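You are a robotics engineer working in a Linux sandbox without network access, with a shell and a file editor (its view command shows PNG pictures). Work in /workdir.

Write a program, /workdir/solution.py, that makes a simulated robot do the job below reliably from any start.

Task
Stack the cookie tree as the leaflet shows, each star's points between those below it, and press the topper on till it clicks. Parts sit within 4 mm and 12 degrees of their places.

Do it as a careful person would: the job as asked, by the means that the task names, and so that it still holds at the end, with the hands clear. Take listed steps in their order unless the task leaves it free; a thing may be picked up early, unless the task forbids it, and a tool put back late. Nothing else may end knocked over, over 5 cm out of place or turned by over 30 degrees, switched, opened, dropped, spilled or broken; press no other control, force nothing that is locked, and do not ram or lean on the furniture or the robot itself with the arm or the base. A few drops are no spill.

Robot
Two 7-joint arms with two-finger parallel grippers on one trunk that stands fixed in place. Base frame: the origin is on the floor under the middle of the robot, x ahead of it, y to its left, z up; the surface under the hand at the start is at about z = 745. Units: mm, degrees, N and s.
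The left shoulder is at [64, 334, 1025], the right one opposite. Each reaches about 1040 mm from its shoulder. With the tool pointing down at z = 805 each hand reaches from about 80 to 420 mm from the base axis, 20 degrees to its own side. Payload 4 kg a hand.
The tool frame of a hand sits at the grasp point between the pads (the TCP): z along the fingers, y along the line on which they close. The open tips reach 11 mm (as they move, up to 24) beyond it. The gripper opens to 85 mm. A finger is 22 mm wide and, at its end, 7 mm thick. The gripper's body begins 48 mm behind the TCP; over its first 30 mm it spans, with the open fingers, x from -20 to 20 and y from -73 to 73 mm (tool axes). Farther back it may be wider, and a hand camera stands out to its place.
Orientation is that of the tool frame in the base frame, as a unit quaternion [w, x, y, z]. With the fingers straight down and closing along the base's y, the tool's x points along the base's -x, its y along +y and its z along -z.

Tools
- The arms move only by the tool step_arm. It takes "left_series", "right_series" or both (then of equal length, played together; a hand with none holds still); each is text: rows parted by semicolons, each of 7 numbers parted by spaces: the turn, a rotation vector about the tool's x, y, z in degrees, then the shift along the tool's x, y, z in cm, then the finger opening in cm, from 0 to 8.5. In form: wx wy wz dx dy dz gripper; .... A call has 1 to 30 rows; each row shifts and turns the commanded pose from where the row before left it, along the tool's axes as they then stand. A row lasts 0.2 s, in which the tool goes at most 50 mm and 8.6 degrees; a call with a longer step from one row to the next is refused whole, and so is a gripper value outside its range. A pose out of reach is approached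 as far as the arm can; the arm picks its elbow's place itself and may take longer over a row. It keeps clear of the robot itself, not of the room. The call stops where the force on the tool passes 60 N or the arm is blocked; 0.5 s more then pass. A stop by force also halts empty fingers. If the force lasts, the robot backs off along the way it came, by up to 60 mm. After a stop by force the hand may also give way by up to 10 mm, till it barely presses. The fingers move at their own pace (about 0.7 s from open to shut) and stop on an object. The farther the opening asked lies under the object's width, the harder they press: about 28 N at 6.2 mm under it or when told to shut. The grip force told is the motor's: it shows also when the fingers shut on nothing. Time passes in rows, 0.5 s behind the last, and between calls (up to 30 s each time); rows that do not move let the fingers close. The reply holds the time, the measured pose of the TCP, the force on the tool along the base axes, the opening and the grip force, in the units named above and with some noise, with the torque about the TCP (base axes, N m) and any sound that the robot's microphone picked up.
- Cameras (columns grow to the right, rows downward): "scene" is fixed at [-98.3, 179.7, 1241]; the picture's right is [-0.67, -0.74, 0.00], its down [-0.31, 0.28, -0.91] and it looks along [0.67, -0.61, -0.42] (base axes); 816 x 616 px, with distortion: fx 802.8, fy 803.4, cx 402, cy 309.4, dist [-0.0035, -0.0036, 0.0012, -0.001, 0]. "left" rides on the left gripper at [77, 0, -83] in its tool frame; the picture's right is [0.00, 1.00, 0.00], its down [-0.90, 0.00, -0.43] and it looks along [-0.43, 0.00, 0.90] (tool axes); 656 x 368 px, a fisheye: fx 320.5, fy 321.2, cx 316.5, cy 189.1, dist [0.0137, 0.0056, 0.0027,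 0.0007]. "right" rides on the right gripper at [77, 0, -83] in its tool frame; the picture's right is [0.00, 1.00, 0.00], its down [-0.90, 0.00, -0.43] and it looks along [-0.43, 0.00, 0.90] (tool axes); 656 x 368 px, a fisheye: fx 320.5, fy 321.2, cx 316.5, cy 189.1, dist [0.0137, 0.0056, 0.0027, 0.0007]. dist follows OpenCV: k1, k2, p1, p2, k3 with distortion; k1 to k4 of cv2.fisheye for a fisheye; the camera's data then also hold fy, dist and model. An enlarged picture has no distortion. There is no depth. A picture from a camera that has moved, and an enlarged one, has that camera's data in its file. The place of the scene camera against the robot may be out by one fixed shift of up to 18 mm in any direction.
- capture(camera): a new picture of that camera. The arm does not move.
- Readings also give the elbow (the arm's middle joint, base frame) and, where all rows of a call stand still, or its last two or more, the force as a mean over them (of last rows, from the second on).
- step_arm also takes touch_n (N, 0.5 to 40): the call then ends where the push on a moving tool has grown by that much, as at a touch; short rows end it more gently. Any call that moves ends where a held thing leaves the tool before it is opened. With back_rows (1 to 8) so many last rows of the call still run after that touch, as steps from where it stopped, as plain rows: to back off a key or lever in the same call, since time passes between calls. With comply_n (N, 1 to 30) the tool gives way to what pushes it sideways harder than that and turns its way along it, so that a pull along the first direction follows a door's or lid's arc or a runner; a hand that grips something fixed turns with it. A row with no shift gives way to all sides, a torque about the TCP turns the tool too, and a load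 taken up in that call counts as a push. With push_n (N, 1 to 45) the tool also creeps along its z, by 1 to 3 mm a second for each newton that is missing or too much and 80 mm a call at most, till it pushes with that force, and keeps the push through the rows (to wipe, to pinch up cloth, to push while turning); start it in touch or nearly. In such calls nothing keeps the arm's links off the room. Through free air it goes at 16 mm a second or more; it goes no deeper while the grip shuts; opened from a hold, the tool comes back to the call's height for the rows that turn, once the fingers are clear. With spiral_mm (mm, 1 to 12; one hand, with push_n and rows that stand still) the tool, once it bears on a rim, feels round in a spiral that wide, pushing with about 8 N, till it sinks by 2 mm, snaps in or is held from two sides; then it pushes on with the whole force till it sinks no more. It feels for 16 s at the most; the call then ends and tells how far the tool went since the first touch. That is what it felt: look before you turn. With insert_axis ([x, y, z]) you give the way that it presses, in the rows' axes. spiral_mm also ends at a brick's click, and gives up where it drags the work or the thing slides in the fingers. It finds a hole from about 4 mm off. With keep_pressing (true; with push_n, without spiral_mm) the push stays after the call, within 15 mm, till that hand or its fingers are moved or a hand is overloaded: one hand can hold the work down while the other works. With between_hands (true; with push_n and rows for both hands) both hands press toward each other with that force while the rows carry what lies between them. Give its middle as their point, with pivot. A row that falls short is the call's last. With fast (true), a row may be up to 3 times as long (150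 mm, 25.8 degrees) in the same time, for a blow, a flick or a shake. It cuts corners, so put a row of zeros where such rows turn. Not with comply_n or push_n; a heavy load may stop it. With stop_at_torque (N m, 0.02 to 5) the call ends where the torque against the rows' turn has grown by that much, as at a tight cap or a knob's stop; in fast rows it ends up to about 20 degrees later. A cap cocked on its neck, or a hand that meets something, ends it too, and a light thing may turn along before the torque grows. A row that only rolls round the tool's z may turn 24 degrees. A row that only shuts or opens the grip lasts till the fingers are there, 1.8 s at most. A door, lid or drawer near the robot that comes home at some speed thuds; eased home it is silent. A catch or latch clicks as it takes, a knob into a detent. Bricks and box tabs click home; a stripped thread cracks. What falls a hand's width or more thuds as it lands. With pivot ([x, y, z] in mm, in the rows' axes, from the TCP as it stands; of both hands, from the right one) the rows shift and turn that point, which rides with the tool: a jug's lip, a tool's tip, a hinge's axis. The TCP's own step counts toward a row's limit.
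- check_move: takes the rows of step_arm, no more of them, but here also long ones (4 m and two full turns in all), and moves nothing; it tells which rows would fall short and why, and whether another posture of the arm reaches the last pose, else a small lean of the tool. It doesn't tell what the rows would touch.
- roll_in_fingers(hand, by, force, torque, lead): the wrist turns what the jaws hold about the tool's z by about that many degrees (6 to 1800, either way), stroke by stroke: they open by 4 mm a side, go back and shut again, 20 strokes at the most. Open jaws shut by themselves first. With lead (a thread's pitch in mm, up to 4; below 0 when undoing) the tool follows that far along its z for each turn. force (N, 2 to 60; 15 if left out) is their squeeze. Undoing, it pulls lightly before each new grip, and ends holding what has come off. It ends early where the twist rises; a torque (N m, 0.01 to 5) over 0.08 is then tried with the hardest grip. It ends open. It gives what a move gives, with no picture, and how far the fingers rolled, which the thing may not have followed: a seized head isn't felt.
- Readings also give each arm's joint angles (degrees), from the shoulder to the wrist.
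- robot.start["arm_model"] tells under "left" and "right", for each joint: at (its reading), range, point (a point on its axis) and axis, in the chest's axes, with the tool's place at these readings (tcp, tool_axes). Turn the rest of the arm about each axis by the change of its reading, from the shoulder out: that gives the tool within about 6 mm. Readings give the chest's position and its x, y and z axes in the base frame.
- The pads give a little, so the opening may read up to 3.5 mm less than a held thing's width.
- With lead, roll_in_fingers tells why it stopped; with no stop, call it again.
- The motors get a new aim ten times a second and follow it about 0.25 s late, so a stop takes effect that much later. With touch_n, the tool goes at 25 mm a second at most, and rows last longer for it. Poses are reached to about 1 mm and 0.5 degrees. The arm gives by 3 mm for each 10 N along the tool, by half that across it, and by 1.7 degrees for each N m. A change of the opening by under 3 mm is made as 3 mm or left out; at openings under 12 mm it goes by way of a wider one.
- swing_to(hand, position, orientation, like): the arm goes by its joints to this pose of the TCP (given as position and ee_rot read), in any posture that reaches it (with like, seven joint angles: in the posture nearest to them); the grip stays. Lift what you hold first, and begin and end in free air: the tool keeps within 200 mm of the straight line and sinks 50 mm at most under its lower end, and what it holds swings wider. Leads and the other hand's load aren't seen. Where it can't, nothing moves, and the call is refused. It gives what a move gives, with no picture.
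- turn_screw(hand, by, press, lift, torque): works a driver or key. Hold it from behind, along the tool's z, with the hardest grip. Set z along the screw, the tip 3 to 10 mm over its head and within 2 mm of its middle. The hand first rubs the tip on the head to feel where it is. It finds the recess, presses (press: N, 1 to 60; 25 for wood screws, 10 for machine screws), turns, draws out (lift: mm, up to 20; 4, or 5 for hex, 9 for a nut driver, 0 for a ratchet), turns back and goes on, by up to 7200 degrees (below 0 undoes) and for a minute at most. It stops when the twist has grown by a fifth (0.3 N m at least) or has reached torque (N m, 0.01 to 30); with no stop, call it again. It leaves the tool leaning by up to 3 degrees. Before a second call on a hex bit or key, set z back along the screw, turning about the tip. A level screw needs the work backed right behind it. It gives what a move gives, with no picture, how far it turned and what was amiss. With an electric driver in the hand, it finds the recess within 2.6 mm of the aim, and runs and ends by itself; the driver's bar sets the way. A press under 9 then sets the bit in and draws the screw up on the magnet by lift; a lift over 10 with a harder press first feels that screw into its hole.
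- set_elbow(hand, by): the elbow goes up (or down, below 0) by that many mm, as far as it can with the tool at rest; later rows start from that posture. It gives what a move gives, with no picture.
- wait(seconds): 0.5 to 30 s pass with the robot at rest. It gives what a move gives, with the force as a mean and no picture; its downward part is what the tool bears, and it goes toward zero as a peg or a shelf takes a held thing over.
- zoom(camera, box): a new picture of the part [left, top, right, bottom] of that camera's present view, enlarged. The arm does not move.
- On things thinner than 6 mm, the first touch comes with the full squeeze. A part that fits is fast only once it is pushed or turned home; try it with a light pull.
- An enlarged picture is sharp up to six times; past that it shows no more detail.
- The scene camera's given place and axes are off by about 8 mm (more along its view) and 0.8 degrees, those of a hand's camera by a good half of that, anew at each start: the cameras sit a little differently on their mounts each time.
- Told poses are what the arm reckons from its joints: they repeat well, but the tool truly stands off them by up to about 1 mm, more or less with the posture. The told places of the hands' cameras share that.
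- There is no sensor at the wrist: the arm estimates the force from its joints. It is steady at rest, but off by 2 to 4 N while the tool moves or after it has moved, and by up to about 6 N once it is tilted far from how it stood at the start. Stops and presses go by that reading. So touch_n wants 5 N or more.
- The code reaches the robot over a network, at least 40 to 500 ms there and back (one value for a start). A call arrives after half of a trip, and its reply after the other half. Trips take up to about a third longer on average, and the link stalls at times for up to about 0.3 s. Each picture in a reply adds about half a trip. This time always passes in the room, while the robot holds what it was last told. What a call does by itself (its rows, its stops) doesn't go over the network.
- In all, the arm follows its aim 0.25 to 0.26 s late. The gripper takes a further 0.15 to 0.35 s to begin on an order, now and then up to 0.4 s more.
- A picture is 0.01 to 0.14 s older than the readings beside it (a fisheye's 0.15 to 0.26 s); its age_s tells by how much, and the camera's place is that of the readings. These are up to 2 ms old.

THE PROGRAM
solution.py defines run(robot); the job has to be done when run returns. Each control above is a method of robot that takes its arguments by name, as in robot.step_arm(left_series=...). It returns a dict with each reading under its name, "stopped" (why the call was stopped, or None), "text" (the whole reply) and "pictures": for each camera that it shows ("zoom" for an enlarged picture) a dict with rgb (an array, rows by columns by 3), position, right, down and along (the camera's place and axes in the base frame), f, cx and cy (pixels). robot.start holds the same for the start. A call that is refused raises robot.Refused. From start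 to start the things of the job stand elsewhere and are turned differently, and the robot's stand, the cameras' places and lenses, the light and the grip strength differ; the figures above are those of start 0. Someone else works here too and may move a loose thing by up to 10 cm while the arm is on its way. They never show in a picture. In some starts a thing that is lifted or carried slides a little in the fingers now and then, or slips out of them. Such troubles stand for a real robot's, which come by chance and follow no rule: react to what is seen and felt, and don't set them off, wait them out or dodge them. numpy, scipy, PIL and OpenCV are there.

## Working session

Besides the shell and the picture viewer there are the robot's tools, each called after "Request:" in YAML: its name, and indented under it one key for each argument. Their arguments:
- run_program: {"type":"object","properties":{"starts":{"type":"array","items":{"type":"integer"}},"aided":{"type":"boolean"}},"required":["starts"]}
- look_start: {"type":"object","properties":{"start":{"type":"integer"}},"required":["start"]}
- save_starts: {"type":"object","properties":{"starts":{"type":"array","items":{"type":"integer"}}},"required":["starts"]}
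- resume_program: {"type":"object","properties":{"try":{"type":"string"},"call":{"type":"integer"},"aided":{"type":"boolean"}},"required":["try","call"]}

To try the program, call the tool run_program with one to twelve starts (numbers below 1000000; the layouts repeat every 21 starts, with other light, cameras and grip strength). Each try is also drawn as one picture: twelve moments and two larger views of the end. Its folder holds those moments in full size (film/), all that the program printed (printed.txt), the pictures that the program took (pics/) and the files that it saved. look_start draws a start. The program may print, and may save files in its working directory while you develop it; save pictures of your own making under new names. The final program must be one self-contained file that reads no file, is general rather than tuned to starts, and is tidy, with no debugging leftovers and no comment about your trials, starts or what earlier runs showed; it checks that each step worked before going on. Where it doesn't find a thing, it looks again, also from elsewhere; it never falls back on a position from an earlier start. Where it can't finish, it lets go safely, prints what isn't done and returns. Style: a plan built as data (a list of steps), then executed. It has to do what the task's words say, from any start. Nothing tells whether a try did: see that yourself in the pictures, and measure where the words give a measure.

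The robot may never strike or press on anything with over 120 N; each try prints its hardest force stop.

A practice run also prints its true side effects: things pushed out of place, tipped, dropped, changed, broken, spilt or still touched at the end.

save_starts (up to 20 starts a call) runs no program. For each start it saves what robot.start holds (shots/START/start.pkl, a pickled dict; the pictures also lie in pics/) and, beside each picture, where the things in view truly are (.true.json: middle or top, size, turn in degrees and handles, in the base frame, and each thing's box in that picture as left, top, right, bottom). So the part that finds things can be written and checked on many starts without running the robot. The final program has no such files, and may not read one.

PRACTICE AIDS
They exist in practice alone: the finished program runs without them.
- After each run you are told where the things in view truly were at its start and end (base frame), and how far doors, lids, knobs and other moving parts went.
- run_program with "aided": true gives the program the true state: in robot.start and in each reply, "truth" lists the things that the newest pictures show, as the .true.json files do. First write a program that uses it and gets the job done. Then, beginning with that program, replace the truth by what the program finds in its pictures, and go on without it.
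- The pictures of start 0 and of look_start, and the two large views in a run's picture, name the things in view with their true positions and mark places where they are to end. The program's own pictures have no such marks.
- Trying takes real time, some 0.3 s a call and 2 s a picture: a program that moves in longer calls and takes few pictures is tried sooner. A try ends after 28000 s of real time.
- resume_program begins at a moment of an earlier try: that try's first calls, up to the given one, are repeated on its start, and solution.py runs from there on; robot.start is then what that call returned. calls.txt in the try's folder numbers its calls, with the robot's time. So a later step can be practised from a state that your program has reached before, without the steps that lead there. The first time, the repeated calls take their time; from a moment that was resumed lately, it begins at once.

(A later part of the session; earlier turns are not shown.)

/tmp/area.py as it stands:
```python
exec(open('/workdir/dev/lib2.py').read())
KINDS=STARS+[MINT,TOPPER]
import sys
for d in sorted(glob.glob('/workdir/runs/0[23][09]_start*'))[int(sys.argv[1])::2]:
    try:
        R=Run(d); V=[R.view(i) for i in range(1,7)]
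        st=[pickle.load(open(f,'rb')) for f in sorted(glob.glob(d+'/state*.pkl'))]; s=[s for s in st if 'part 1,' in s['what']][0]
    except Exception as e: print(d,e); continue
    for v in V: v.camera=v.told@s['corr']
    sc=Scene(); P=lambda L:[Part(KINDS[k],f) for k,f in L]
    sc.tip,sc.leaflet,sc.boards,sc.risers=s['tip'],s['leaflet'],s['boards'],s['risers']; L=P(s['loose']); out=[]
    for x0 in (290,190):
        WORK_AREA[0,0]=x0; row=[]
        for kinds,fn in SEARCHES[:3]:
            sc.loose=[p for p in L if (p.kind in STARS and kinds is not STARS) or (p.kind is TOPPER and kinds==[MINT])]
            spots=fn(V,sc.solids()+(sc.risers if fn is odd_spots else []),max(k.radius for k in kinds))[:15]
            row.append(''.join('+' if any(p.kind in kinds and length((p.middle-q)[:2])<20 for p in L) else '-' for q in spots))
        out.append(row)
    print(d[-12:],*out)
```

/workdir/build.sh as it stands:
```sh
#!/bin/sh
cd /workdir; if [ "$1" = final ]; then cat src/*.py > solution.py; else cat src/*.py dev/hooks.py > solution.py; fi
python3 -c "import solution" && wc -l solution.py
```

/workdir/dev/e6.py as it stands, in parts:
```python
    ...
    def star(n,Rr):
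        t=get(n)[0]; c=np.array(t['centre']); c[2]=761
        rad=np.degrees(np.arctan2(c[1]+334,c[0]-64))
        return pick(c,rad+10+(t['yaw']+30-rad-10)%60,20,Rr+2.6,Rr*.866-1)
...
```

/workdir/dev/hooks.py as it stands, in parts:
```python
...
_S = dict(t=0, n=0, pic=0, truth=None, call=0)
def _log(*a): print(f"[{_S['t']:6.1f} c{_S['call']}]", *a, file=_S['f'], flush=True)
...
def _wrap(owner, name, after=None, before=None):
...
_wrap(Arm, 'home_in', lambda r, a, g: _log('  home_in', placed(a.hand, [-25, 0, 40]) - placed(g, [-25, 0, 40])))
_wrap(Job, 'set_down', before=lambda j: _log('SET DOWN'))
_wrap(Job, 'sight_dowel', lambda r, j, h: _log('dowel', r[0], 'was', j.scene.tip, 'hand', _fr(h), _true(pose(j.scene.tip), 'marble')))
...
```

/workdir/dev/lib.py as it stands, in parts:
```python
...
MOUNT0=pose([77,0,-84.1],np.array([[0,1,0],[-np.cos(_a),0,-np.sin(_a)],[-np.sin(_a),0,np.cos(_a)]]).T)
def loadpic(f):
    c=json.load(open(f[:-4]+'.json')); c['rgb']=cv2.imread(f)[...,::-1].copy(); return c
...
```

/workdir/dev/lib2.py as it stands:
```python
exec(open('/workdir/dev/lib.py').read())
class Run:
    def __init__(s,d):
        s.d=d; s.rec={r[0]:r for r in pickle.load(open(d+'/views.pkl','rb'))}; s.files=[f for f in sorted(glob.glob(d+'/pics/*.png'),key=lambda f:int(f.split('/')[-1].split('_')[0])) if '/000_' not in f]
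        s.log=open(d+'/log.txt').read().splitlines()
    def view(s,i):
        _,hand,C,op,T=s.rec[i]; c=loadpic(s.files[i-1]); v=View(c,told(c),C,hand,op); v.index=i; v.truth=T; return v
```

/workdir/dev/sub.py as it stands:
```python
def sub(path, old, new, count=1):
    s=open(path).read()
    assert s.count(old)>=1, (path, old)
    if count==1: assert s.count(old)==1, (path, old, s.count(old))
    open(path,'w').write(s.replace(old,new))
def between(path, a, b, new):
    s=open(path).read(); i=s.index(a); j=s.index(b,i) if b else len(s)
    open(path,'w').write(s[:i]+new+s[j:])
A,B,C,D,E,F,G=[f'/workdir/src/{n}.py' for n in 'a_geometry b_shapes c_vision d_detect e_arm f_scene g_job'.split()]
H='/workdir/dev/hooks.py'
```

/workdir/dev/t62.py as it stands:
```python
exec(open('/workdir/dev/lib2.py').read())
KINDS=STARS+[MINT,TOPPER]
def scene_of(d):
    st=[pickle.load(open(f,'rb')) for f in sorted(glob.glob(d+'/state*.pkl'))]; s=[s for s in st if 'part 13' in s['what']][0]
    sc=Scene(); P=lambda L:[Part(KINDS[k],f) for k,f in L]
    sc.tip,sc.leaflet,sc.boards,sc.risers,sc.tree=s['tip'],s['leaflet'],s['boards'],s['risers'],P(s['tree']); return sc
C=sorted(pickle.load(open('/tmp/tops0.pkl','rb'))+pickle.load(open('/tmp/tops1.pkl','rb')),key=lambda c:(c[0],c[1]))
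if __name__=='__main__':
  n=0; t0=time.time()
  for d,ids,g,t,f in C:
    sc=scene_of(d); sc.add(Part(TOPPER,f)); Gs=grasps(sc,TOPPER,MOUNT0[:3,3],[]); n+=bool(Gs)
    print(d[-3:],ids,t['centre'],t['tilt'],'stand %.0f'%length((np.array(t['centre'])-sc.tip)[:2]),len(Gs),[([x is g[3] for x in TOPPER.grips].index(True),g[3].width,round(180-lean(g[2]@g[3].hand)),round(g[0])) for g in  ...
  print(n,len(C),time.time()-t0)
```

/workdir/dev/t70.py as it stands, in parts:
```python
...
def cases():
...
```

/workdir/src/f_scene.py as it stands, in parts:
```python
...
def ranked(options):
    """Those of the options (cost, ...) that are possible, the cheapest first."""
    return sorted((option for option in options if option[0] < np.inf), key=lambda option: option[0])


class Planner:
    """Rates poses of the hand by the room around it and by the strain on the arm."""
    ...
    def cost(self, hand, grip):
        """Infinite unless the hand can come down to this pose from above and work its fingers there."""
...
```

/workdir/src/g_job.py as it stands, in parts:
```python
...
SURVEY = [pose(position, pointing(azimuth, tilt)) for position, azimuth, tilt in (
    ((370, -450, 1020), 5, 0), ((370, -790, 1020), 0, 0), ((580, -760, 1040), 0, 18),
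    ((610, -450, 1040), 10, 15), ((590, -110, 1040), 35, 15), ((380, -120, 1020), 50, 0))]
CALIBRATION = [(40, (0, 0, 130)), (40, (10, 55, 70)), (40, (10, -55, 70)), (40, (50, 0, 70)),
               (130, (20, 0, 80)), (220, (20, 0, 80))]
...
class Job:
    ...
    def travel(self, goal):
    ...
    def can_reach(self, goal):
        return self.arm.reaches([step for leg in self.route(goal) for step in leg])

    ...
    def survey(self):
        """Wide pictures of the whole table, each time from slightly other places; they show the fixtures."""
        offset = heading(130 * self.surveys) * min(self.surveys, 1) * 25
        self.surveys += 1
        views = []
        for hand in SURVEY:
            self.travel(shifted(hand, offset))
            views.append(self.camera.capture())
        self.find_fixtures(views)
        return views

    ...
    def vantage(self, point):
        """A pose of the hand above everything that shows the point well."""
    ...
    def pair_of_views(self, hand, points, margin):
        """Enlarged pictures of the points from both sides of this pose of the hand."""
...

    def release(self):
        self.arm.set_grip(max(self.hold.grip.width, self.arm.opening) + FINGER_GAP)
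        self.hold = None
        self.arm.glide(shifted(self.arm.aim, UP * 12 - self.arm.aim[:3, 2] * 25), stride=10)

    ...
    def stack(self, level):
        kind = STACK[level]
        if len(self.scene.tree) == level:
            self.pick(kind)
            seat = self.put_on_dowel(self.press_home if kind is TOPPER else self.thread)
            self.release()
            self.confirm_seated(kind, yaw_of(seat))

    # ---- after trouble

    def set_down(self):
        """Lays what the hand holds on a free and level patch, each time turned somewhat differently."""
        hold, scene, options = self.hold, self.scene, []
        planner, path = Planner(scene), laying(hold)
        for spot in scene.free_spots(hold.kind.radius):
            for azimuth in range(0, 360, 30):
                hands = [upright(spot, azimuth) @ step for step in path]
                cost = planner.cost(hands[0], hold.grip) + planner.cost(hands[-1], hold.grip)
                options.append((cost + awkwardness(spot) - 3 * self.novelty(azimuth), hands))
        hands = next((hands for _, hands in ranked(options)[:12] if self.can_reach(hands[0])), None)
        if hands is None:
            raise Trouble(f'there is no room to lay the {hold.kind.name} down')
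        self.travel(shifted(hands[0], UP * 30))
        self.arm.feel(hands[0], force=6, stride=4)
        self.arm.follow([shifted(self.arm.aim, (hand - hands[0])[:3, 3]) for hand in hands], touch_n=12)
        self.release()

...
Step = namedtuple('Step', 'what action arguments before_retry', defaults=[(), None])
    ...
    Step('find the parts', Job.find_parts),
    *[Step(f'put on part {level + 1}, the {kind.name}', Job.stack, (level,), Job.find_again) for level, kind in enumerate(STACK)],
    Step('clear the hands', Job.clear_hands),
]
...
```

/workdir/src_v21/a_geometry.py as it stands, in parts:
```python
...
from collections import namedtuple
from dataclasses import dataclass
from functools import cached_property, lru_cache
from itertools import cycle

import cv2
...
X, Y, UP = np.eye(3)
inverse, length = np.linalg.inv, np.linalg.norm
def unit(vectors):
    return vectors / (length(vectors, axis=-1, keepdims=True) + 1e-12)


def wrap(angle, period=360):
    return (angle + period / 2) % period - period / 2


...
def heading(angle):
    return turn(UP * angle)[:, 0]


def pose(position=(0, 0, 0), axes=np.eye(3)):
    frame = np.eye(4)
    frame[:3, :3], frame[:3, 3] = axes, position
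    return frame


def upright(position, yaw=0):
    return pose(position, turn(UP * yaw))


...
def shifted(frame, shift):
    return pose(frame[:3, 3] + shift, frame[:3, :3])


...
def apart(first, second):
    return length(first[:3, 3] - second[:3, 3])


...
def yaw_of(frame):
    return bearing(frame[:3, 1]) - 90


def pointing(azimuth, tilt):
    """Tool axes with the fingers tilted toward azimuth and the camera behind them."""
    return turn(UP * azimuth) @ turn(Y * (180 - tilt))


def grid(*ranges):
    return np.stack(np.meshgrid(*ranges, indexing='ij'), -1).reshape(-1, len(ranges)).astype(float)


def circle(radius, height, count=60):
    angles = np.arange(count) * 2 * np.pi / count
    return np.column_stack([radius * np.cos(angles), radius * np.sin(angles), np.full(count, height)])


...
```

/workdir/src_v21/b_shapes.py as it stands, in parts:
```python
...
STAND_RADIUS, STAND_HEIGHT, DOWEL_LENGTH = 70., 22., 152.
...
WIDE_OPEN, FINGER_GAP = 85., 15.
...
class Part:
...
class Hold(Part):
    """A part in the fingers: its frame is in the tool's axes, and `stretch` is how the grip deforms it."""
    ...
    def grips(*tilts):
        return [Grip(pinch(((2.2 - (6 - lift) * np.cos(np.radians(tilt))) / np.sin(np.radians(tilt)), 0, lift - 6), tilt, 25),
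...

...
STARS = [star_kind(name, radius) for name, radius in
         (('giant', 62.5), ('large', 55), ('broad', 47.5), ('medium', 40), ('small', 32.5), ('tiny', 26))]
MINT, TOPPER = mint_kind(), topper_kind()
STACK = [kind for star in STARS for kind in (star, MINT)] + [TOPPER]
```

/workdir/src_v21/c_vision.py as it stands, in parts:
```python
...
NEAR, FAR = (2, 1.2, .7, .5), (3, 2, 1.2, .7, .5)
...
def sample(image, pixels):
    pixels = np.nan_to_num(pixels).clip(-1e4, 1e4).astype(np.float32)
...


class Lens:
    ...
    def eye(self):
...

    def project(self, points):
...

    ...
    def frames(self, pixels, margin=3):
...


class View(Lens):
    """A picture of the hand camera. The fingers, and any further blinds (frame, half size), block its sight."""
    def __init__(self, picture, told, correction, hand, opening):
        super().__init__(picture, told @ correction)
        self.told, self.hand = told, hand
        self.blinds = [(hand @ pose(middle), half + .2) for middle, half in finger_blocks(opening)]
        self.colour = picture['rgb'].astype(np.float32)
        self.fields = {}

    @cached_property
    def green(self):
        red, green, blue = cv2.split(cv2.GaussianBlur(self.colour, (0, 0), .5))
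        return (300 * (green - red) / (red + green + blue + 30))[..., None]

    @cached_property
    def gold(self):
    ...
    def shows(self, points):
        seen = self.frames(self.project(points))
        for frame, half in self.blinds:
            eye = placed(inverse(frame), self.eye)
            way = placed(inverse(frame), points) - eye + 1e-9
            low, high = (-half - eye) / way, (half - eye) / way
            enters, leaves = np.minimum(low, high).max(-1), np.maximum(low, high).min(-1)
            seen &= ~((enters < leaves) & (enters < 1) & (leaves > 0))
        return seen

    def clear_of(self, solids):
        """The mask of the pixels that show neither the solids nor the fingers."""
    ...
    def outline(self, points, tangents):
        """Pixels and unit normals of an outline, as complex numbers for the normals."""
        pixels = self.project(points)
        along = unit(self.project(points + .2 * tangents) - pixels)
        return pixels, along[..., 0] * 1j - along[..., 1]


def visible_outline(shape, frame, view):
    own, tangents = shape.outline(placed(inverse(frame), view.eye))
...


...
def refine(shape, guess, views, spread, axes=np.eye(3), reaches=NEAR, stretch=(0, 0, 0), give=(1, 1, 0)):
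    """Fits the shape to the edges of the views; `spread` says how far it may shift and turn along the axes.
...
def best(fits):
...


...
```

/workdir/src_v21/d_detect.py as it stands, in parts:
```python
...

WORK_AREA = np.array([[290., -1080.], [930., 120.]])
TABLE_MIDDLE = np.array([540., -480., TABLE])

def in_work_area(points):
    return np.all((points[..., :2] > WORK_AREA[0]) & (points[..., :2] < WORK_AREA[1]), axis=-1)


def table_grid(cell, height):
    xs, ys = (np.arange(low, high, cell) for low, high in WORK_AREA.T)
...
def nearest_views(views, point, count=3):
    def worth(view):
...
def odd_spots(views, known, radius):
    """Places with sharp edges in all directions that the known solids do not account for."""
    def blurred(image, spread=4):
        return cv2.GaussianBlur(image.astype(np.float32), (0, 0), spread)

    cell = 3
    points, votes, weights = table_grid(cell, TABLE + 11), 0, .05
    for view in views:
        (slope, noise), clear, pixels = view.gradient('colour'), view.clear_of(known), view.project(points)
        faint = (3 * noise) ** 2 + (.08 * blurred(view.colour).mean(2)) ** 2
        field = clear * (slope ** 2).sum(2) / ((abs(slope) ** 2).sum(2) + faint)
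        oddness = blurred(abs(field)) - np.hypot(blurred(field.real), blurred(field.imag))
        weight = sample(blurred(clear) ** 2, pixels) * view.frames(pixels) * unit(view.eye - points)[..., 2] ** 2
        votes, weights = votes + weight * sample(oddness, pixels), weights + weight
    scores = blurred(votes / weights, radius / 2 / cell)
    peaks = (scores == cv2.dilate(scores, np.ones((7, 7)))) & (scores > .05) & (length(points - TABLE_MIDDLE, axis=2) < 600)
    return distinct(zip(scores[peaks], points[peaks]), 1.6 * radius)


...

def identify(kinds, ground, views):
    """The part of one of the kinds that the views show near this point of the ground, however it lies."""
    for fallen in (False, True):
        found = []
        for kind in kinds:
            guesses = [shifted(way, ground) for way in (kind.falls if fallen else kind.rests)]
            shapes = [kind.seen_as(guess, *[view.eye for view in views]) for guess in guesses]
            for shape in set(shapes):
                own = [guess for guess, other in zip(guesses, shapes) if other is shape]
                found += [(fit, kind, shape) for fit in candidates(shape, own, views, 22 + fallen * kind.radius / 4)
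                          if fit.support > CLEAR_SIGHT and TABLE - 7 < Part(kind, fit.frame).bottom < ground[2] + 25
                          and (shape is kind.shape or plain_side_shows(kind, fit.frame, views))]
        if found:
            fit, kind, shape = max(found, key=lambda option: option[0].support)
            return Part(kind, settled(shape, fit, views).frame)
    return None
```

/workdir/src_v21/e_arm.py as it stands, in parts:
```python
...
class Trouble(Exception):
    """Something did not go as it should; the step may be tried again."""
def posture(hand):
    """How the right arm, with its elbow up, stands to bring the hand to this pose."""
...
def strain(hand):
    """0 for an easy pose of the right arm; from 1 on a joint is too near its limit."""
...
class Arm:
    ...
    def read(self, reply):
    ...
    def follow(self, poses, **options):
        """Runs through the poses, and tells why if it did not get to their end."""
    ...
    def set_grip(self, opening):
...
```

```bash
cd /workdir && python3 - <<'E'
exec(open('/workdir/dev/sub.py').read())
sub(C,'''        self.colour = picture['rgb'].astype(np.float32)
        self.fields = {}
''','''        self.colour = picture['rgb'].astype(np.float32)
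        self.fields, self.clear = {}, None

    def behind(self, solids):
        """The same view with the solids blocking its sight too."""
        view = copy(self)
        view.clear = self.clear_of(solids).astype(np.float32)
        return view
''')
sub(C,'''        seen = self.frames(self.project(points))
        for frame, half in self.blinds:
''','''        pixels = self.project(points)
        seen = self.frames(pixels)
        if self.clear is not None:
            seen &= sample(self.clear, pixels[None])[0] > .5
        for frame, half in self.blinds:
''')
sub(A,"from dataclasses import dataclass\n","from copy import copy\nfrom dataclasses import dataclass\n")
sub(D,'''def identify(kinds, ground, views):''','''def star_on_tree(part, above, views):
    """The fit of a stacked star, however it is turned about the dowel, to what the parts above leave of it in sight."""
    views = [view.behind([solid for other in above for solid in other.solids]) for view in views]
    return best(refine(part.kind.shape, part.frame @ upright((0, 0, 0), yaw), views, [1, 1, .5, 0, 0, 3])
                for yaw in range(-30, 30, 5))


def identify(kinds, ground, views):''')
E
cat > dev/t71.py <<'E'
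exec(open('/workdir/dev/t70.py').read().split("if __name__")[0])
mode=sys.argv[2]; ims=[]
for n,(d,R,g,tip,stars) in enumerate(cases()):
    if n%2!=int(sys.argv[1]): continue
    V=nearest_views([R.view(i) for i in g],tip-UP*100,3) if mode=='wide' else [R.view(i) for i in (g[0]-2,g[0]-1)]
    if mode!='wide' and not all(v.frames(v.project(tip+UP*(23*len(stars)-152))) for v in V): continue
    row=[]; t0=time.time(); tree=[]
    for k,t in stars.items():
        tree+=[Part(STARS[k],upright(tip+UP*(22.8*k-DOWEL_LENGTH),t['yaw']+2))]
        if k<max(stars): tree+=[Part(MINT,pose(tip+UP*(22.8*k+16.8-DOWEL_LENGTH)))]
    for l in range(len(tree)-1,-1,-2):
        p=tree[l]; b=star_on_tree(p,tree[l+1:],V); e=wrap(yaw_of(b.frame)-yaw_of(p.frame)+2,60); p.frame=upright(p.frame[:3,3],yaw_of(b.frame)); p.fit=b
        row.insert(0,'%d:%5.1f %.2f'%(l//2,e,b.support))
    print(d[-12:],g[0],' | '.join(row),'%.1fs'%(time.time()-t0),flush=True)
    if mode!='wide' and len(stars)>=4 and len(ims)<6:
        v=V[0]; im=v.colour[...,::-1].astype(np.uint8).copy()
        for l in range(0,len(tree),2):
            w=v.behind([s for o in tree[l+1:] for s in o.solids])
            for q in visible_outline(tree[l].kind.shape,tree[l].fit.frame,w)[1]: cv2.circle(im,tuple(q.round().astype(int)),2,(255,255,0),-1)
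        ims.append(cv2.resize(im,(480,480)))
if ims: cv2.imwrite('/tmp/s.png',np.vstack([np.hstack(ims[:3]),np.hstack(ims[3:6])]))
E
(python3 dev/t71.py 0 zoom > /tmp/o0 & python3 dev/t71.py 1 zoom >/tmp/o1; wait); sort /tmp/o0 /tmp/o1
```

```text
026_start100 127 0: -0.1 0.91 | 1:  0.2 0.84 1.0s
026_start100 173 0: -0.1 0.21 | 1:  0.2 0.87 | 2:  0.4 0.83 1.3s
026_start100 203 0:  0.1 0.46 | 1:  0.0 0.81 | 2: -0.6 0.70 1.4s
026_start100 239 0:-14.6 0.02 | 1: -0.5 0.14 | 2: -0.3 0.95 | 3: -0.6 0.87 1.6s
026_start100 305 0:  0.9 0.10 | 1:  0.6 0.18 | 2: -0.6 0.73 | 3: -0.5 0.77 | 4:  0.4 0.86 2.1s
026_start100 334 0: -0.1 0.48 | 1:  0.1 0.76 | 2: -0.6 0.81 | 3: -0.5 0.76 | 4: -0.7 0.73 2.1s
026_start100 93 0: -0.2 0.55 0.6s
026_start101 127 0: -0.6 0.84 | 1: -0.4 0.85 1.0s
026_start101 159 0: -0.5 0.78 | 1:  0.1 0.66 1.0s
026_start101 215 0: -0.5 0.39 | 1:  0.0 0.83 | 2: -0.4 0.82 1.3s
026_start101 330 0:  0.1 0.24 | 1: -0.1 0.57 | 2: -0.4 0.71 | 3: -0.3 0.70 | 4: -0.6 0.73 2.1s
026_start101 93 0: -0.3 0.54 0.6s
026_start104 189 0: -0.5 0.81 | 1: -0.3 0.76 1.1s
026_start104 273 0: -0.8 0.30 | 1: -0.5 0.85 | 2:  0.3 0.83 1.3s
026_start104 370 0: -0.5 0.80 | 1: -0.1 0.68 | 2:  0.2 0.70 | 3: -0.3 0.75 | 4: -0.5 0.72 2.0s
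026_start104 93 0: -0.5 0.70 0.5s
026_start105 130 0: -0.1 0.94 | 1:  0.1 0.86 1.0s
026_start105 208 0:  0.5 0.06 | 1:  0.1 0.88 | 2:  0.3 0.82 1.4s
026_start105 329 0: -0.1 0.63 | 1: -0.0 0.65 | 2:  0.3 0.70 | 3: -0.6 0.73 1.7s
026_start105 96 0: -0.0 0.61 0.5s
026_start106 117 0: -0.2 0.82 | 1: -0.4 0.72 0.9s
026_start106 165 0: -0.2 0.57 | 1: -0.1 0.85 | 2:  0.0 0.65 1.4s
026_start106 249 0: -0.1 0.81 | 1:  0.1 0.82 | 2:  0.0 0.79 | 3:  0.2 0.75 1.8s
026_start106 278 0:-18.6 0.03 | 1:  0.2 0.33 | 2: -0.3 0.61 | 3:  0.1 0.86 | 4:  0.4 0.85 2.1s
026_start106 344 0: -0.3 0.45 | 1:  0.1 0.80 | 2:  0.0 0.82 | 3:  0.1 0.76 | 4:  0.4 0.84 | 5:  0.3 0.60 2.6s
027_start113 117 0: -0.2 0.95 | 1: -0.4 0.87 1.0s
027_start113 183 0: -0.3 0.44 | 1: -0.3 0.85 | 2: -0.3 0.66 1.2s
027_start113 221 0: -0.1 0.88 | 1: -0.1 0.88 | 2: -0.1 0.90 | 3: -0.0 0.78 1.8s
027_start113 279 0: -0.2 0.84 | 1: -0.2 0.85 | 2: -0.1 0.91 | 3: -0.0 0.82 | 4: -0.1 0.77 | 5: -0.2 0.63 2.6s
027_start113 73 0: -0.2 0.71 0.5s
027_start114 158 0:  0.2 0.65 | 1:  0.1 0.67 | 2: -0.2 0.70 | 3: -0.4 0.75 1.8s
027_start114 208 0:  0.3 0.58 | 1:  0.0 0.78 | 2: -0.3 0.82 | 3: -0.5 0.78 | 4: -0.3 0.63 2.1s
027_start114 249 0: 22.5 0.00 | 1: -0.1 0.24 | 2: -0.2 0.59 | 3: -0.5 0.68 | 4: -0.2 0.76 | 5:  0.1 0.88 2.4s
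027_start114 73 0:  0.1 0.65 0.5s
029_start126 149 0:  0.5 0.41 | 1:  0.2 0.84 | 2:  0.3 0.69 1.3s
029_start126 230 0:  0.2 0.43 | 1:  0.3 0.68 | 2:  0.4 0.68 | 3:  0.4 0.73 | 4:  0.3 0.76 | 5:  0.4 0.59 2.3s
029_start128 188 0:  0.2 0.48 | 1:  0.5 0.46 | 2:  0.1 0.65 | 3: -0.3 0.68 | 4:  0.6 0.62 | 5:  0.4 0.57 2.5s
029_start129 188 0:  0.5 0.83 | 1:  0.3 0.80 | 2:  0.0 0.85 | 3:  0.1 0.81 | 4:  0.5 0.75 | 5: -0.2 0.62 2.3s
029_start132 188 0:  0.3 0.37 | 1:  0.2 0.74 | 2:  0.2 0.71 | 3:  0.1 0.78 | 4: -0.0 0.80 | 5:  0.5 0.57 2.6s
029_start132 258 0:  0.0 0.59 | 1:  0.1 0.89 | 2:  0.2 0.87 | 3: -0.2 0.89 | 4: -0.3 0.85 | 5:  0.0 0.63 2.5s
029_start137 227 0:  1.1 0.47 | 1:  0.3 0.73 | 2: -0.2 0.75 | 3:  0.7 0.78 | 4: -0.1 0.73 | 5: -0.2 0.56 2.3s
029_start137 293 0:  0.3 0.58 | 1:  0.8 0.41 | 2:  0.3 0.63 | 3:  0.2 0.68 | 4:  0.3 0.62 | 5:  0.3 0.54 2.3s
029_start137 58 0:  0.5 0.85 0.6s
029_start138 188 0: -2.1 0.34 | 1: -0.2 0.63 | 2: -0.4 0.72 | 3: -0.2 0.67 | 4: -0.0 0.66 | 5: -0.0 0.59 2.4s
029_start138 244 0: -0.3 0.65 | 1:  0.0 0.66 | 2: -0.1 0.65 | 3:  0.2 0.71 | 4:  0.3 0.62 | 5:  0.2 0.57 2.4s
029_start139 208 0:  0.4 0.40 | 1:  1.3 0.44 | 2: -0.4 0.68 | 3: -0.2 0.70 | 4: -0.4 0.64 | 5:  0.5 0.59 2.5s
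029_start140 197 0:  0.0 0.77 | 1: -0.4 0.79 | 2: -0.0 0.80 | 3: -0.0 0.82 | 4:  0.4 0.75 | 5:  0.3 0.59 2.7s
029_start142 188 0:  0.3 0.48 | 1:  0.4 0.77 | 2:  0.4 0.80 | 3:  0.6 0.84 | 4:  0.4 0.78 | 5:  0.3 0.61 2.4s
029_start142 230 0:  0.5 0.42 | 1:  0.7 0.80 | 2: -0.2 0.81 | 3: -0.0 0.84 | 4: -0.1 0.74 | 5: -0.2 0.61 2.3s
029_start142 250 0:  2.3 0.36 | 1: -1.3 0.49 | 2: -0.2 0.88 | 3:  0.0 0.79 | 4:  0.0 0.79 | 5: -0.1 0.62 2.3s
029_start146 188 0: -0.2 0.80 | 1: -0.5 0.83 | 2:  0.0 0.84 | 3:  0.1 0.79 | 4:  0.1 0.77 | 5: -0.2 0.63 2.6s
030_start147 188 0: -0.1 0.35 | 1: -0.6 0.72 | 2: -0.5 0.75 | 3: -0.0 0.73 | 4:  0.2 0.76 | 5:  0.3 0.53 2.5s
030_start148 208 0:  0.2 0.79 | 1: -0.4 0.78 | 2:  0.5 0.77 | 3: -0.1 0.73 1.6s
030_start148 266 0:  0.2 0.68 | 1: -1.0 0.50 | 2:  0.4 0.68 | 3: -0.1 0.68 | 4:  0.0 0.63 | 5: -0.1 0.57 2.3s
030_start148 294 0:  0.2 0.84 | 1: -0.4 0.80 | 2:  0.4 0.80 | 3: -0.4 0.65 | 4: -0.2 0.75 | 5:  0.1 0.60 2.5s
030_start148 99 0:  0.4 0.83 | 1: -0.3 0.85 0.9s
030_start151 195 0:  0.4 0.39 | 1:  0.1 0.76 | 2: -0.3 0.82 | 3: -0.3 0.79 | 4:  0.3 0.77 | 5:  0.5 0.58 2.2s
030_start155 180 0: -0.2 0.45 | 1:  0.4 0.66 | 2: -0.5 0.69 | 3: -0.3 0.72 | 4: -0.4 0.72 1.9s
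030_start155 216 0:  0.3 0.38 | 1:  0.4 0.86 | 2: -0.5 0.87 | 3: -0.3 0.84 | 4: -0.4 0.81 | 5:  0.2 0.64 2.3s
030_start155 85 0: -0.4 0.67 | 1:  0.5 0.83 1.0s
030_start158 144 0: -0.0 0.70 | 1:  0.0 0.77 | 2:  0.3 0.77 | 3: -0.6 0.72 1.6s
030_start158 202 0:  0.1 0.43 | 1:  0.1 0.75 | 2:  0.2 0.69 | 3:  0.3 0.70 | 4: -0.5 0.70 | 5:  0.3 0.57 2.2s
030_start159 189 0:  0.1 0.37 | 1: -1.2 0.40 | 2: -0.2 0.67 | 3: -0.2 0.76 | 4:  0.5 0.78 | 5: -0.1 0.57 2.2s
030_start163 115 0: -2.7 0.18 0.5s
030_start163 280 0:  0.0 0.41 | 1:  0.1 0.76 | 2:  0.2 0.83 | 3:  0.7 0.85 | 4:  0.3 0.80 | 5: -0.1 0.58 2.4s
030_start163 308 0:  0.2 0.70 | 1: -0.1 0.78 | 2: -0.1 0.84 | 3:  0.4 0.82 | 4: -0.0 0.73 | 5:  0.5 0.61 2.3s
030_start179 189 0:  2.4 0.02 | 1: -0.2 0.16 | 2: -0.2 0.47 | 3:  0.3 0.69 | 4:  0.2 0.82 | 5: -0.0 0.85 2.2s
030_start180 204 0: -1.9 0.27 | 1:  0.3 0.74 | 2: -0.3 0.69 | 3: -0.4 0.70 | 4: -0.2 0.78 | 5: -0.1 0.58 2.1s
030_start184 153 0:  0.8 0.09 | 1:  0.3 0.32 | 2:  0.1 0.72 | 3: -0.1 0.87 | 4: -0.0 0.84 1.9s
030_start184 200 0:  0.2 0.46 | 1: -1.9 0.45 | 2:  0.0 0.69 | 3: -0.2 0.72 | 4: -0.1 0.69 | 5:  0.1 0.55 2.1s
```

View /tmp/s.png

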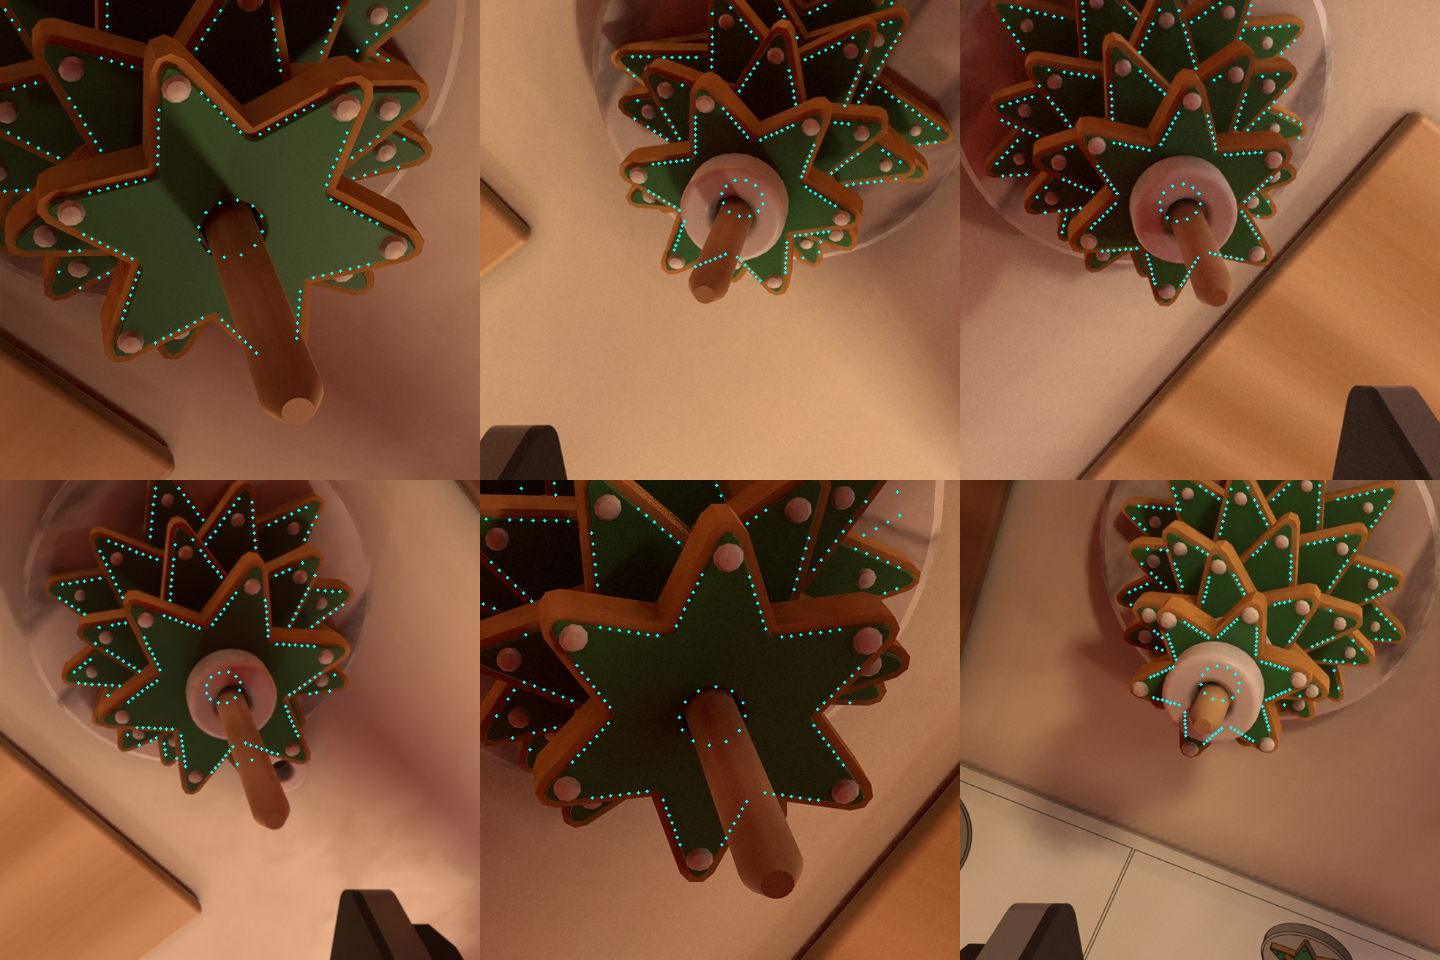

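```bash
cd /workdir && python3 - <<'E'
exec(open('/workdir/dev/sub.py').read())
between(D,'def star_on_tree(','def identify(','''def as_seen(tree, views):
    """The parts of the tree with each star turned as it now is, judged by what those above leave of it in sight."""
    parts = []
    for part in reversed(tree):
        if part.kind in STARS:
            covered = [view.behind([solid for other in parts for solid in other.solids]) for view in views]
            fit = best(refine(part.kind.shape, part.frame @ upright((0, 0, 0), yaw), covered, [2, 2, .5, 0, 0, 3], reaches=FAR)
                       for yaw in range(-30, 30, 5))
            part = Part(part.kind, fit.frame) if fit.support > .3 else part
        parts.insert(0, part)
    return parts


''')
sub(D,"WORK_AREA = np.array([[290., -1080.], [930., 120.]])","WORK_AREA = np.array([[190., -1080.], [930., 120.]])")
sub(D,'''def in_work_area(points):
    return np.all((points[..., :2] > WORK_AREA[0]) & (points[..., :2] < WORK_AREA[1]), axis=-1)
''','''def in_work_area(points):
    """Whether the points are over the table, whose near left corner is cut off."""
    inside = np.all((points[..., :2] > WORK_AREA[0]) & (points[..., :2] < WORK_AREA[1]), axis=-1)
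    return inside & (points[..., 1] < 1.5 * points[..., 0] - 480)
''')
sub(D,'''    peaks = (scores == cv2.dilate(scores, np.ones((7, 7)))) & (scores > .05) & (length(points - TABLE_MIDDLE, axis=2) < 600)
''','''    within = in_work_area(points) & (length(points - TABLE_MIDDLE, axis=2) < 600)
    peaks = (scores == cv2.dilate(scores, np.ones((7, 7)))) & (scores > .05) & within
''')
sub(G,'''CALIBRATION = [''','''NEAR_EDGE = [pose(position, pointing(azimuth, -12)) for position, azimuth in (((330, -260, 1020), 35), ((330, -700, 1020), 0))]
CALIBRATION = [''')
sub(G,'''        """Wide pictures of the whole table, each time from slightly other places; they show the fixtures."""
        offset = heading(130 * self.surveys) * min(self.surveys, 1) * 25
        self.surveys += 1
        views = []
        for hand in SURVEY:
''','''        """Wide pictures of the table, which show the fixtures.

        Later ones are taken from slightly other places and take in the near edge, where a part may have rolled.
        """
        again = self.surveys > 0
        offset, views = heading(130 * self.surveys) * 25 * again, []
        self.surveys += 1
        for hand in SURVEY + NEAR_EDGE * again:
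''')
sub(G,'''    def release(self):
        self.arm.set_grip(max(self.hold.grip.width, self.arm.opening) + FINGER_GAP)
''','''    def release(self):
        self.arm.set_grip(max(self.hold.grip.width, self.arm.opening) + FINGER_GAP)
''')
sub(G,'''    # ---- after trouble
''','''    def top_off(self, level):
        if not self.clicked:
            self.true_up()
        self.stack(level)

    # ---- after trouble

    def true_up(self):
        """Looks the tree over and turns back, from the bottom up, any star that has been knocked askew."""
        tree, seen = self.scene.tree, copy(self.scene)
        points = np.vstack([part.points for part in tree])
        for _ in range(len(STARS) + 2):
            seen.tree = as_seen(tree, self.pair_of_views(self.vantage(tree[4].middle), points, 6))
            errors = [(star, wrap(yaw_of(part.frame) - yaw_of(star.frame), 60)) for part, star in zip(tree, seen.tree)]
            askew = [(star, angle) for star, angle in errors if abs(angle) > 5]
            if not askew:
                return
            self.turn_star(seen, *askew[0])
        raise Trouble('the stars do not stay as they are turned')

    def turn_star(self, scene, star, angle):
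        """Takes a star of the tree by two of its points and turns it about the dowel."""
        planner, kind, options = Planner(scene, without=star), star.kind, []
        for frame in star.frame @ kind.turns:
            for grip in kind.grips[:3]:
                arc = [frame @ upright((0, 0, 0), yaw) @ grip.hand for yaw in np.linspace(0, angle, 15)]
                options.append((grip.cost + planner.cost(arc[0], grip) + planner.cost(arc[-1], grip), arc, frame, grip))
        for _, arc, frame, grip in ranked(options):
            if self.can_reach(arc[0]):
                self.arm.grip = grip.width + FINGER_GAP
                self.travel(arc[0])
                self.arm.set_grip(grip.width - grip.squeeze)
                self.hold = Hold(kind, inverse(self.arm.hand) @ frame, grip)
                self.arm.follow(arc + arc[-1:], touch_n=12)
                return self.release()
        raise Trouble(f'the {kind.name} is askew, and there is no room to turn it')
''')
sub(G,'''(level,), Job.find_again) for level, kind in enumerate(STACK)],
''','''(level,), Job.find_again) for level, kind in enumerate(STACK[:-1])],
    Step('true up the stars and press the topper on', Job.top_off, (len(STACK) - 1,), Job.find_again),
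''')
sub(H,"_wrap(Job, 'set_down',","""_wrap(None, 'as_seen', lambda r, tree, V: _log('TREE', [v.index for v in V], [(round(float(wrap(yaw_of(a.frame) - yaw_of(b.frame), 60)), 1), round(float(apart(a.frame, b.frame)), 1)) for a, b in zip(r, tree) if a.kind in STARS], [t['yaw'] for k in STARS for t in _S['truth'] or [] if t['name'].startswith(k.name)]))
_wrap(Job, 'turn_star', before=lambda j, sc, star, a: _log('TURN', star.kind.name, round(float(a), 1)))
_wrap(Job, 'set_down',""")
E
./build.sh; (python3 /tmp/area.py 0 | tail -n +2 ; ) 2>&1 | cut -c1-150
cat > /tmp/ne.py <<'E'
exec(open('/workdir/dev/lib2.py').read())
for k in range(1,8):
    off=heading(130*k)*25
    print([ (round(strain(shifted(h,off)),2),round(posture(shifted(h,off)).roll)) for h in SURVEY+NEAR_EDGE])
R=Run('/workdir/runs/030_start158'); v=R.view(1)
P=grid(np.arange(100,500,20),np.arange(-1100,100,30),[755]).reshape(20,40,3); cov=0
for h in SURVEY+NEAR_EDGE:
    w=View(loadpic(R.files[0]),h@MOUNT0,np.eye(4),h,85); cov=cov+(w.shows(P)&(unit(w.eye-P)[...,2]>.6))
for x,row,ia in zip(np.arange(100,500,20),cov,in_work_area(P)): print(x,''.join(str(c) if i else '.' for c,i in zip(row,ia)))
E
python3 /tmp/ne.py
```

```text
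1941 solution.py
Traceback (most recent call last):
  File "/tmp/area.py", line 16, in <module>
    spots=fn(V,sc.solids()+(sc.risers if fn is odd_spots else []),max(k.radius for k in kinds))[:15]
          ~~^^^^^^^^^^^^^^^^^^^^^^^^^^^^^^^^^^^^^^^^^^^^^^^^^^^^^^^^^^^^^^^^^^^^^^^^^^^^^^^^^^^
  File "/workdir/src/d_detect.py", line 125, in odd_spots
    (slope, noise), clear, pixels = view.gradient('colour'), view.clear_of(known), view.project(points)
                                                             ~~~~~~~~~~~~~^^^^^^^
  File "/workdir/src/c_vision.py", line 104, in clear_of
    cv2.fillConvexPoly(mask, cv2.convexHull(pixels.round().astype(np.int32)), 0)
                             ~~~~~~~~~~~~~~^^^^^^^^^^^^^^^^^^^^^^^^^^^^^^^^^
cv2.error: OpenCV(4.12.0) /io/opencv/modules/imgproc/src/convhull.cpp:143: error: (-215:Assertion failed) total >= 0 && (depth == CV_32F || depth == C

[(np.float64(0.6), -157), (0, -124), (0, -133), (np.float64(0.5), -154), (np.float64(0.99), -168), (np.float64(0.99), -168), (np.float64(1.03), -169), (0, -134)]
[(np.float64(0.37), -150), (0, -123), (np.float64(0.46), -132), (np.float64(0.33), -149), (np.float64(0.79), -162), (np.float64(0.75), -161), (np.float64(0.77), -162), (0, -132)]
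[(np.float64(0.64), -158), (0, -127), (np.float64(0.32), -136), (np.float64(0.53), -155), (np.float64(0.91), -165), (np.float64(0.84), -164), (np.float64(0.92), -166), (0, -137)]
[(np.float64(0.52), -155), (0, -123), (0, -132), (np.float64(0.44), -152), (np.float64(0.96), -167), (np.float64(0.96), -167), (np.float64(0.99), -168), (0, -133)]
[(np.float64(0.41), -152), (0, -124), (np.float64(0.59), -134), (np.float64(0.36), -150), (np.float64(0.78), -162), (np.float64(0.72), -160), (np.float64(0.76), -161), (0, -133)]
[(np.float64(0.67), -159), (0, -127), (np.float64(0.1), -136), (np.float64(0.55), -156), (np.float64(0.96), -167), (np.float64(0.91), -165), (np.float64(0.98), -167), (0, -137)]
[(np.float64(0.44), -152), (0, -122), (0, -131), (np.float64(0.38), -151), (np.float64(0.9), -165), (np.float64(0.91), -165), (np.float64(0.92), -166), (0, -132)]
100 ........................................
120 ........................................
140 ........................................
160 ........................................
180 ........................................
200 .111111111111111111111223322222.........
220 .2211112211111111112222333233322........
240 .22222222222221222222333443333223.......
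260 .222222333333333333344444433332333......
280 .2222223333333333334444444333323333.....
300 .22222233333333334444444443333333333....
320 .222223333333333444444444433343333222...
340 .2222223333333444444444444333433333221..
360 .22222233333444444444444443344333332211.
380 .222222333334444444444444433443333322112
400 .222222333334444444444444434433333333122
420 .222222333334444444444444444433333344322
440 .222222323334444444344444544433334444332
460 .222211223334444444333345444433344444332
480 .222111123333444443333336554334444454322
```

```bash
cd /workdir && sed -i 's/((330, -260, 1020), 35)/((330, -260, 1020), 48)/' src/g_job.py && ./build.sh && sed -i "s#glob.glob('/workdir/runs/0\[23\]\[09\]_start\*')#glob.glob('/workdir/runs/029_start*')+glob.glob('/workdir/runs/030_start*')#" /tmp/area.py && (python3 /tmp/area.py 0 & python3 /tmp/area.py 1; wait); python3 /tmp/ne.py | head -2; cat > dev/t72.py <<'E'
exec(open('/workdir/dev/t62.py').read().split("C=sorted")[0])
for d in sorted(glob.glob('/workdir/runs/029_start*')+glob.glob('/workdir/runs/030_start*'))[::2]:
    row=[]
    for k in range(6):
        cs=[]
        for ang in (-28,-12,15):
            sc=scene_of(d); star=sc.tree[2*k]; star.frame=star.frame@upright((0,0,0),-ang)
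            planner,kind,options=Planner(sc,without=star),star.kind,[]
            for frame in star.frame@kind.turns:
                for gi,grip in enumerate(kind.grips[:3]):
                    a,b=[frame@upright((0,0,0),y)@grip.hand for y in (0,ang)]
                    options.append((grip.cost+planner.cost(a,grip)+planner.cost(b,grip),gi))
            O=ranked(options); cs.append('%d:%s'%(len(O),O and '%d/%.0f'%(O[0][1],O[0][0])))
        row.append(' '.join(cs))
    print(d[-3:],' | '.join(row))
E
python3 dev/t72.py
```

```text
1941 solution.py
029_start126 ['++++++-', '+', '++++++---------'] ['++++++-', '+', '++++++---------']
029_start129 ['++++++-', '+', '++++++---------'] ['++++++-', '+', '++++++---------']
029_start137 ['++++++--', '+', '++++++---------'] ['++++++--', '+', '++++++---------']
029_start139 ['++++++', '+', '++++++---------'] ['++++++', '+', '++++++---------']
029_start142 ['++++++', '+', '++++++---------'] ['++++++', '+', '++++++---------']
030_start147 ['++++++-', '+', '++++++---------'] ['++++++-', '+', '++++++---------']
030_start151 ['++++++--', '+', '++++++---------'] ['++++++--', '+', '++++++---------']
030_start158 ['++++++-', '+', '++++++---------'] ['++++++-', '+', '++++++---------']
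030_start163 ['++++++--', '+', '++++++---------'] ['++++++--', '+', '++++++---------']
030_start180 ['++++++-', '+', '++++++---------'] ['++++++-', '+', '++++++---------']
029_start128 ['++++++', '+', '++++++---------'] ['++++++', '+', '++++++---------']
029_start132 ['++++++-', '+', '++++++---------'] ['++++++-', '+', '++++++---------']
029_start138 ['++++++', '+', '++++++---------'] ['++++++', '+', '++++++---------']
029_start140 ['++++++--', '+', '++++++---------'] ['++++++--', '+', '++++++---------']
029_start146 ['++++++-', '+', '++++++---------'] ['++++++-', '+', '++++++---------']
030_start148 ['++++++-', '+', '++++++---------'] ['++++++-', '+', '++++++---------']
030_start155 ['++++++', '+', '++++++---------'] ['++++++', '+', '++++++---------']
030_start159 ['++++++', '+', '++++++---------'] ['++++++', '+', '++++++---------']
030_start179 ['++++++-', '+', '++++++---------'] ['++++++-', '+', '++++++---------']
030_start184 ['++++++', '+', '++++++---------'] ['++++++', '+', '++++++---------']
[(np.float64(0.6), -157), (0, -124), (0, -133), (np.float64(0.5), -154), (np.float64(0.99), -168), (np.float64(0.99), -168), (np.float64(0.68), -159), (0, -134)]
[(np.float64(0.37), -150), (0, -123), (np.float64(0.46), -132), (np.float64(0.33), -149), (np.float64(0.79), -162), (np.float64(0.75), -161), (np.float64(0.41), -152), (0, -132)]
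126 10:0/9 12:2/6 5:1/8 | 7:0/9 6:2/8 0:[] | 10:0/9 2:2/8 0:[] | 10:2/10 0:[] 0:[] | 0:[] 0:[] 0:[] | 11:2/7 10:2/7 12:2/7
129 11:0/9 12:2/6 6:2/7 | 11:0/7 5:1/9 1:2/10 | 9:0/9 2:2/10 0:[] | 10:1/10 0:[] 0:[] | 1:2/16 0:[] 0:[] | 11:2/8 13:1/7 14:2/8
137 10:0/9 13:2/6 3:2/7 | 12:0/7 7:2/8 0:[] | 13:0/9 1:2/35 0:[] | 11:2/10 0:[] 0:[] | 1:2/17 0:[] 0:[] | 11:2/7 13:1/7 14:2/8
139 11:0/9 13:1/6 5:1/9 | 11:0/7 6:1/9 2:2/11 | 13:0/9 4:2/9 0:[] | 11:1/10 0:[] 0:[] | 1:2/37 0:[] 0:[] | 11:2/7 12:2/7 14:2/8
142 10:0/9 13:2/6 4:1/9 | 11:0/7 6:1/9 3:2/9 | 12:0/9 4:2/8 0:[] | 11:1/10 0:[] 0:[] | 0:[] 0:[] 0:[] | 11:2/7 9:2/7 13:2/7
147 7:0/9 12:1/6 4:2/9 | 3:2/9 6:2/6 0:[] | 10:0/9 4:2/8 0:[] | 10:1/10 0:[] 0:[] | 1:2/15 0:[] 0:[] | 11:2/7 10:1/7 12:2/7
151 10:0/9 13:1/6 6:2/7 | 11:0/7 5:1/9 3:2/9 | 12:0/9 2:2/10 0:[] | 11:1/10 0:[] 0:[] | 0:[] 0:[] 0:[] | 12:2/7 11:2/7 14:2/8
158 6:0/11 13:2/6 4:1/9 | 7:0/7 7:1/9 2:2/10 | 13:0/9 4:2/9 0:[] | 11:1/10 0:[] 0:[] | 1:2/17 0:[] 0:[] | 11:1/7 13:1/7 14:1/8
163 10:0/9 13:1/6 4:1/9 | 9:2/9 5:1/9 2:2/12 | 11:0/9 3:2/9 0:[] | 9:2/10 0:[] 0:[] | 0:[] 0:[] 0:[] | 11:2/7 9:2/7 13:2/7
180 0:[] 11:1/6 3:2/9 | 8:0/8 5:2/7 0:[] | 10:0/9 0:[] 0:[] | 13:0/11 0:[] 0:[] | 1:2/15 0:[] 0:[] | 13:2/9 13:2/9 12:2/8
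```

```bash
cd /workdir && python3 - <<'E'
exec(open('/workdir/dev/sub.py').read())
between(G,'    def turn_star(','    def set_down(','''    def turn_star(self, scene, star, angle):
        """Takes a star of the tree by the very ends of two points, clear of those above, and turns it about the dowel."""
        planner, kind, options = Planner(scene, without=star), star.kind, []
        for frame, grip, out in product(star.frame @ kind.turns, kind.grips[:2], (0, 5, 10)):
            arc = [frame @ upright((0, 0, 0), yaw) @ grip.hand @ pose(X * out) for yaw in np.linspace(0, angle, 15)]
            options.append((grip.cost + planner.cost(arc[0], grip) + planner.cost(arc[-1], grip), arc, frame, grip))
        for _, arc, frame, grip in ranked(options)[:12]:
            if self.can_reach(arc[0]):
                self.arm.grip = grip.width + FINGER_GAP
                self.travel(arc[0])
                self.arm.set_grip(grip.width - grip.squeeze)
                self.hold = Hold(kind, inverse(self.arm.hand) @ frame, grip)
                self.arm.follow(arc + arc[-1:], touch_n=12)
                return self.release()
        raise Trouble(f'the {kind.name} is askew, and there is no room to turn it')

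''')
sub(A,"from itertools import cycle\n","from itertools import cycle, product\n")
s=open('/workdir/dev/t72.py').read()
s=s.replace("for gi,grip in enumerate(kind.grips[:3]):","for (gi,grip),out in product(enumerate(kind.grips[:2]),(0,5,10)):").replace("@grip.hand for","@grip.hand@pose(X*out) for").replace("grip),gi))","grip),gi*100+out))")
open('/workdir/dev/t72.py','w').write(s)
E
./build.sh; python3 dev/t72.py
```

```text
1940 solution.py
126 10:5/8 13:5/5 6:5/4 | 18:10/3 18:10/2 14:10/2 | 18:10/4 16:10/2 12:10/2 | 21:10/4 14:10/2 11:10/4 | 16:10/5 8:10/4 6:10/4 | 24:10/2 21:10/2 24:10/2
129 13:5/7 14:5/5 8:5/5 | 27:10/4 19:10/2 18:10/2 | 21:10/4 18:10/2 18:10/2 | 26:10/4 17:10/3 15:10/5 | 18:10/5 9:10/4 9:10/4 | 24:10/3 27:10/2 30:10/2
137 11:5/7 15:5/3 6:5/4 | 25:10/4 21:10/2 18:10/2 | 27:10/4 18:10/2 18:10/2 | 24:10/4 18:10/2 16:10/3 | 18:10/5 9:10/4 8:10/4 | 24:10/2 27:10/2 30:10/2
139 12:5/7 15:5/3 7:5/4 | 24:10/3 20:10/2 18:10/2 | 26:10/4 18:10/2 15:10/2 | 24:10/4 17:10/2 15:10/4 | 18:10/5 10:10/4 8:10/4 | 23:10/2 25:10/2 30:10/2
142 11:5/7 15:5/5 6:5/4 | 24:10/3 19:10/2 18:10/2 | 24:10/4 18:10/2 16:10/2 | 24:10/4 14:10/3 16:10/2 | 18:10/5 9:10/4 7:10/4 | 24:10/3 18:10/2 27:10/2
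147 8:5/8 13:5/5 5:5/4 | 14:10/3 19:10/2 14:10/2 | 18:10/4 16:10/2 12:10/2 | 21:10/3 14:10/1 12:10/1 | 16:10/5 9:10/4 6:10/4 | 24:10/2 21:10/2 24:10/2
151 11:5/7 15:5/5 8:5/5 | 24:10/3 19:10/2 18:10/2 | 24:10/4 18:10/2 15:10/2 | 24:10/3 16:10/2 16:10/3 | 20:10/5 11:10/5 8:10/4 | 27:10/3 24:10/2 30:10/2
158 6:5/9 15:5/5 7:5/4 | 20:10/4 21:10/2 17:10/2 | 27:10/4 18:10/2 17:10/2 | 24:10/3 18:10/1 15:10/3 | 18:10/5 9:10/4 8:10/4 | 24:10/2 27:10/2 30:10/2
163 12:5/7 15:5/3 6:5/4 | 22:10/3 18:10/2 18:10/2 | 23:10/4 18:10/2 17:10/2 | 21:10/3 12:10/2 16:10/1 | 17:10/5 10:10/4 7:10/4 | 24:10/3 18:10/2 27:10/2
180 4:5/7 13:5/3 5:5/5 | 24:10/4 20:10/3 14:10/2 | 24:10/4 18:10/2 18:10/2 | 30:10/3 20:10/2 12:10/4 | 16:10/5 9:10/5 9:10/4 | 30:10/3 30:10/3 27:10/2
```

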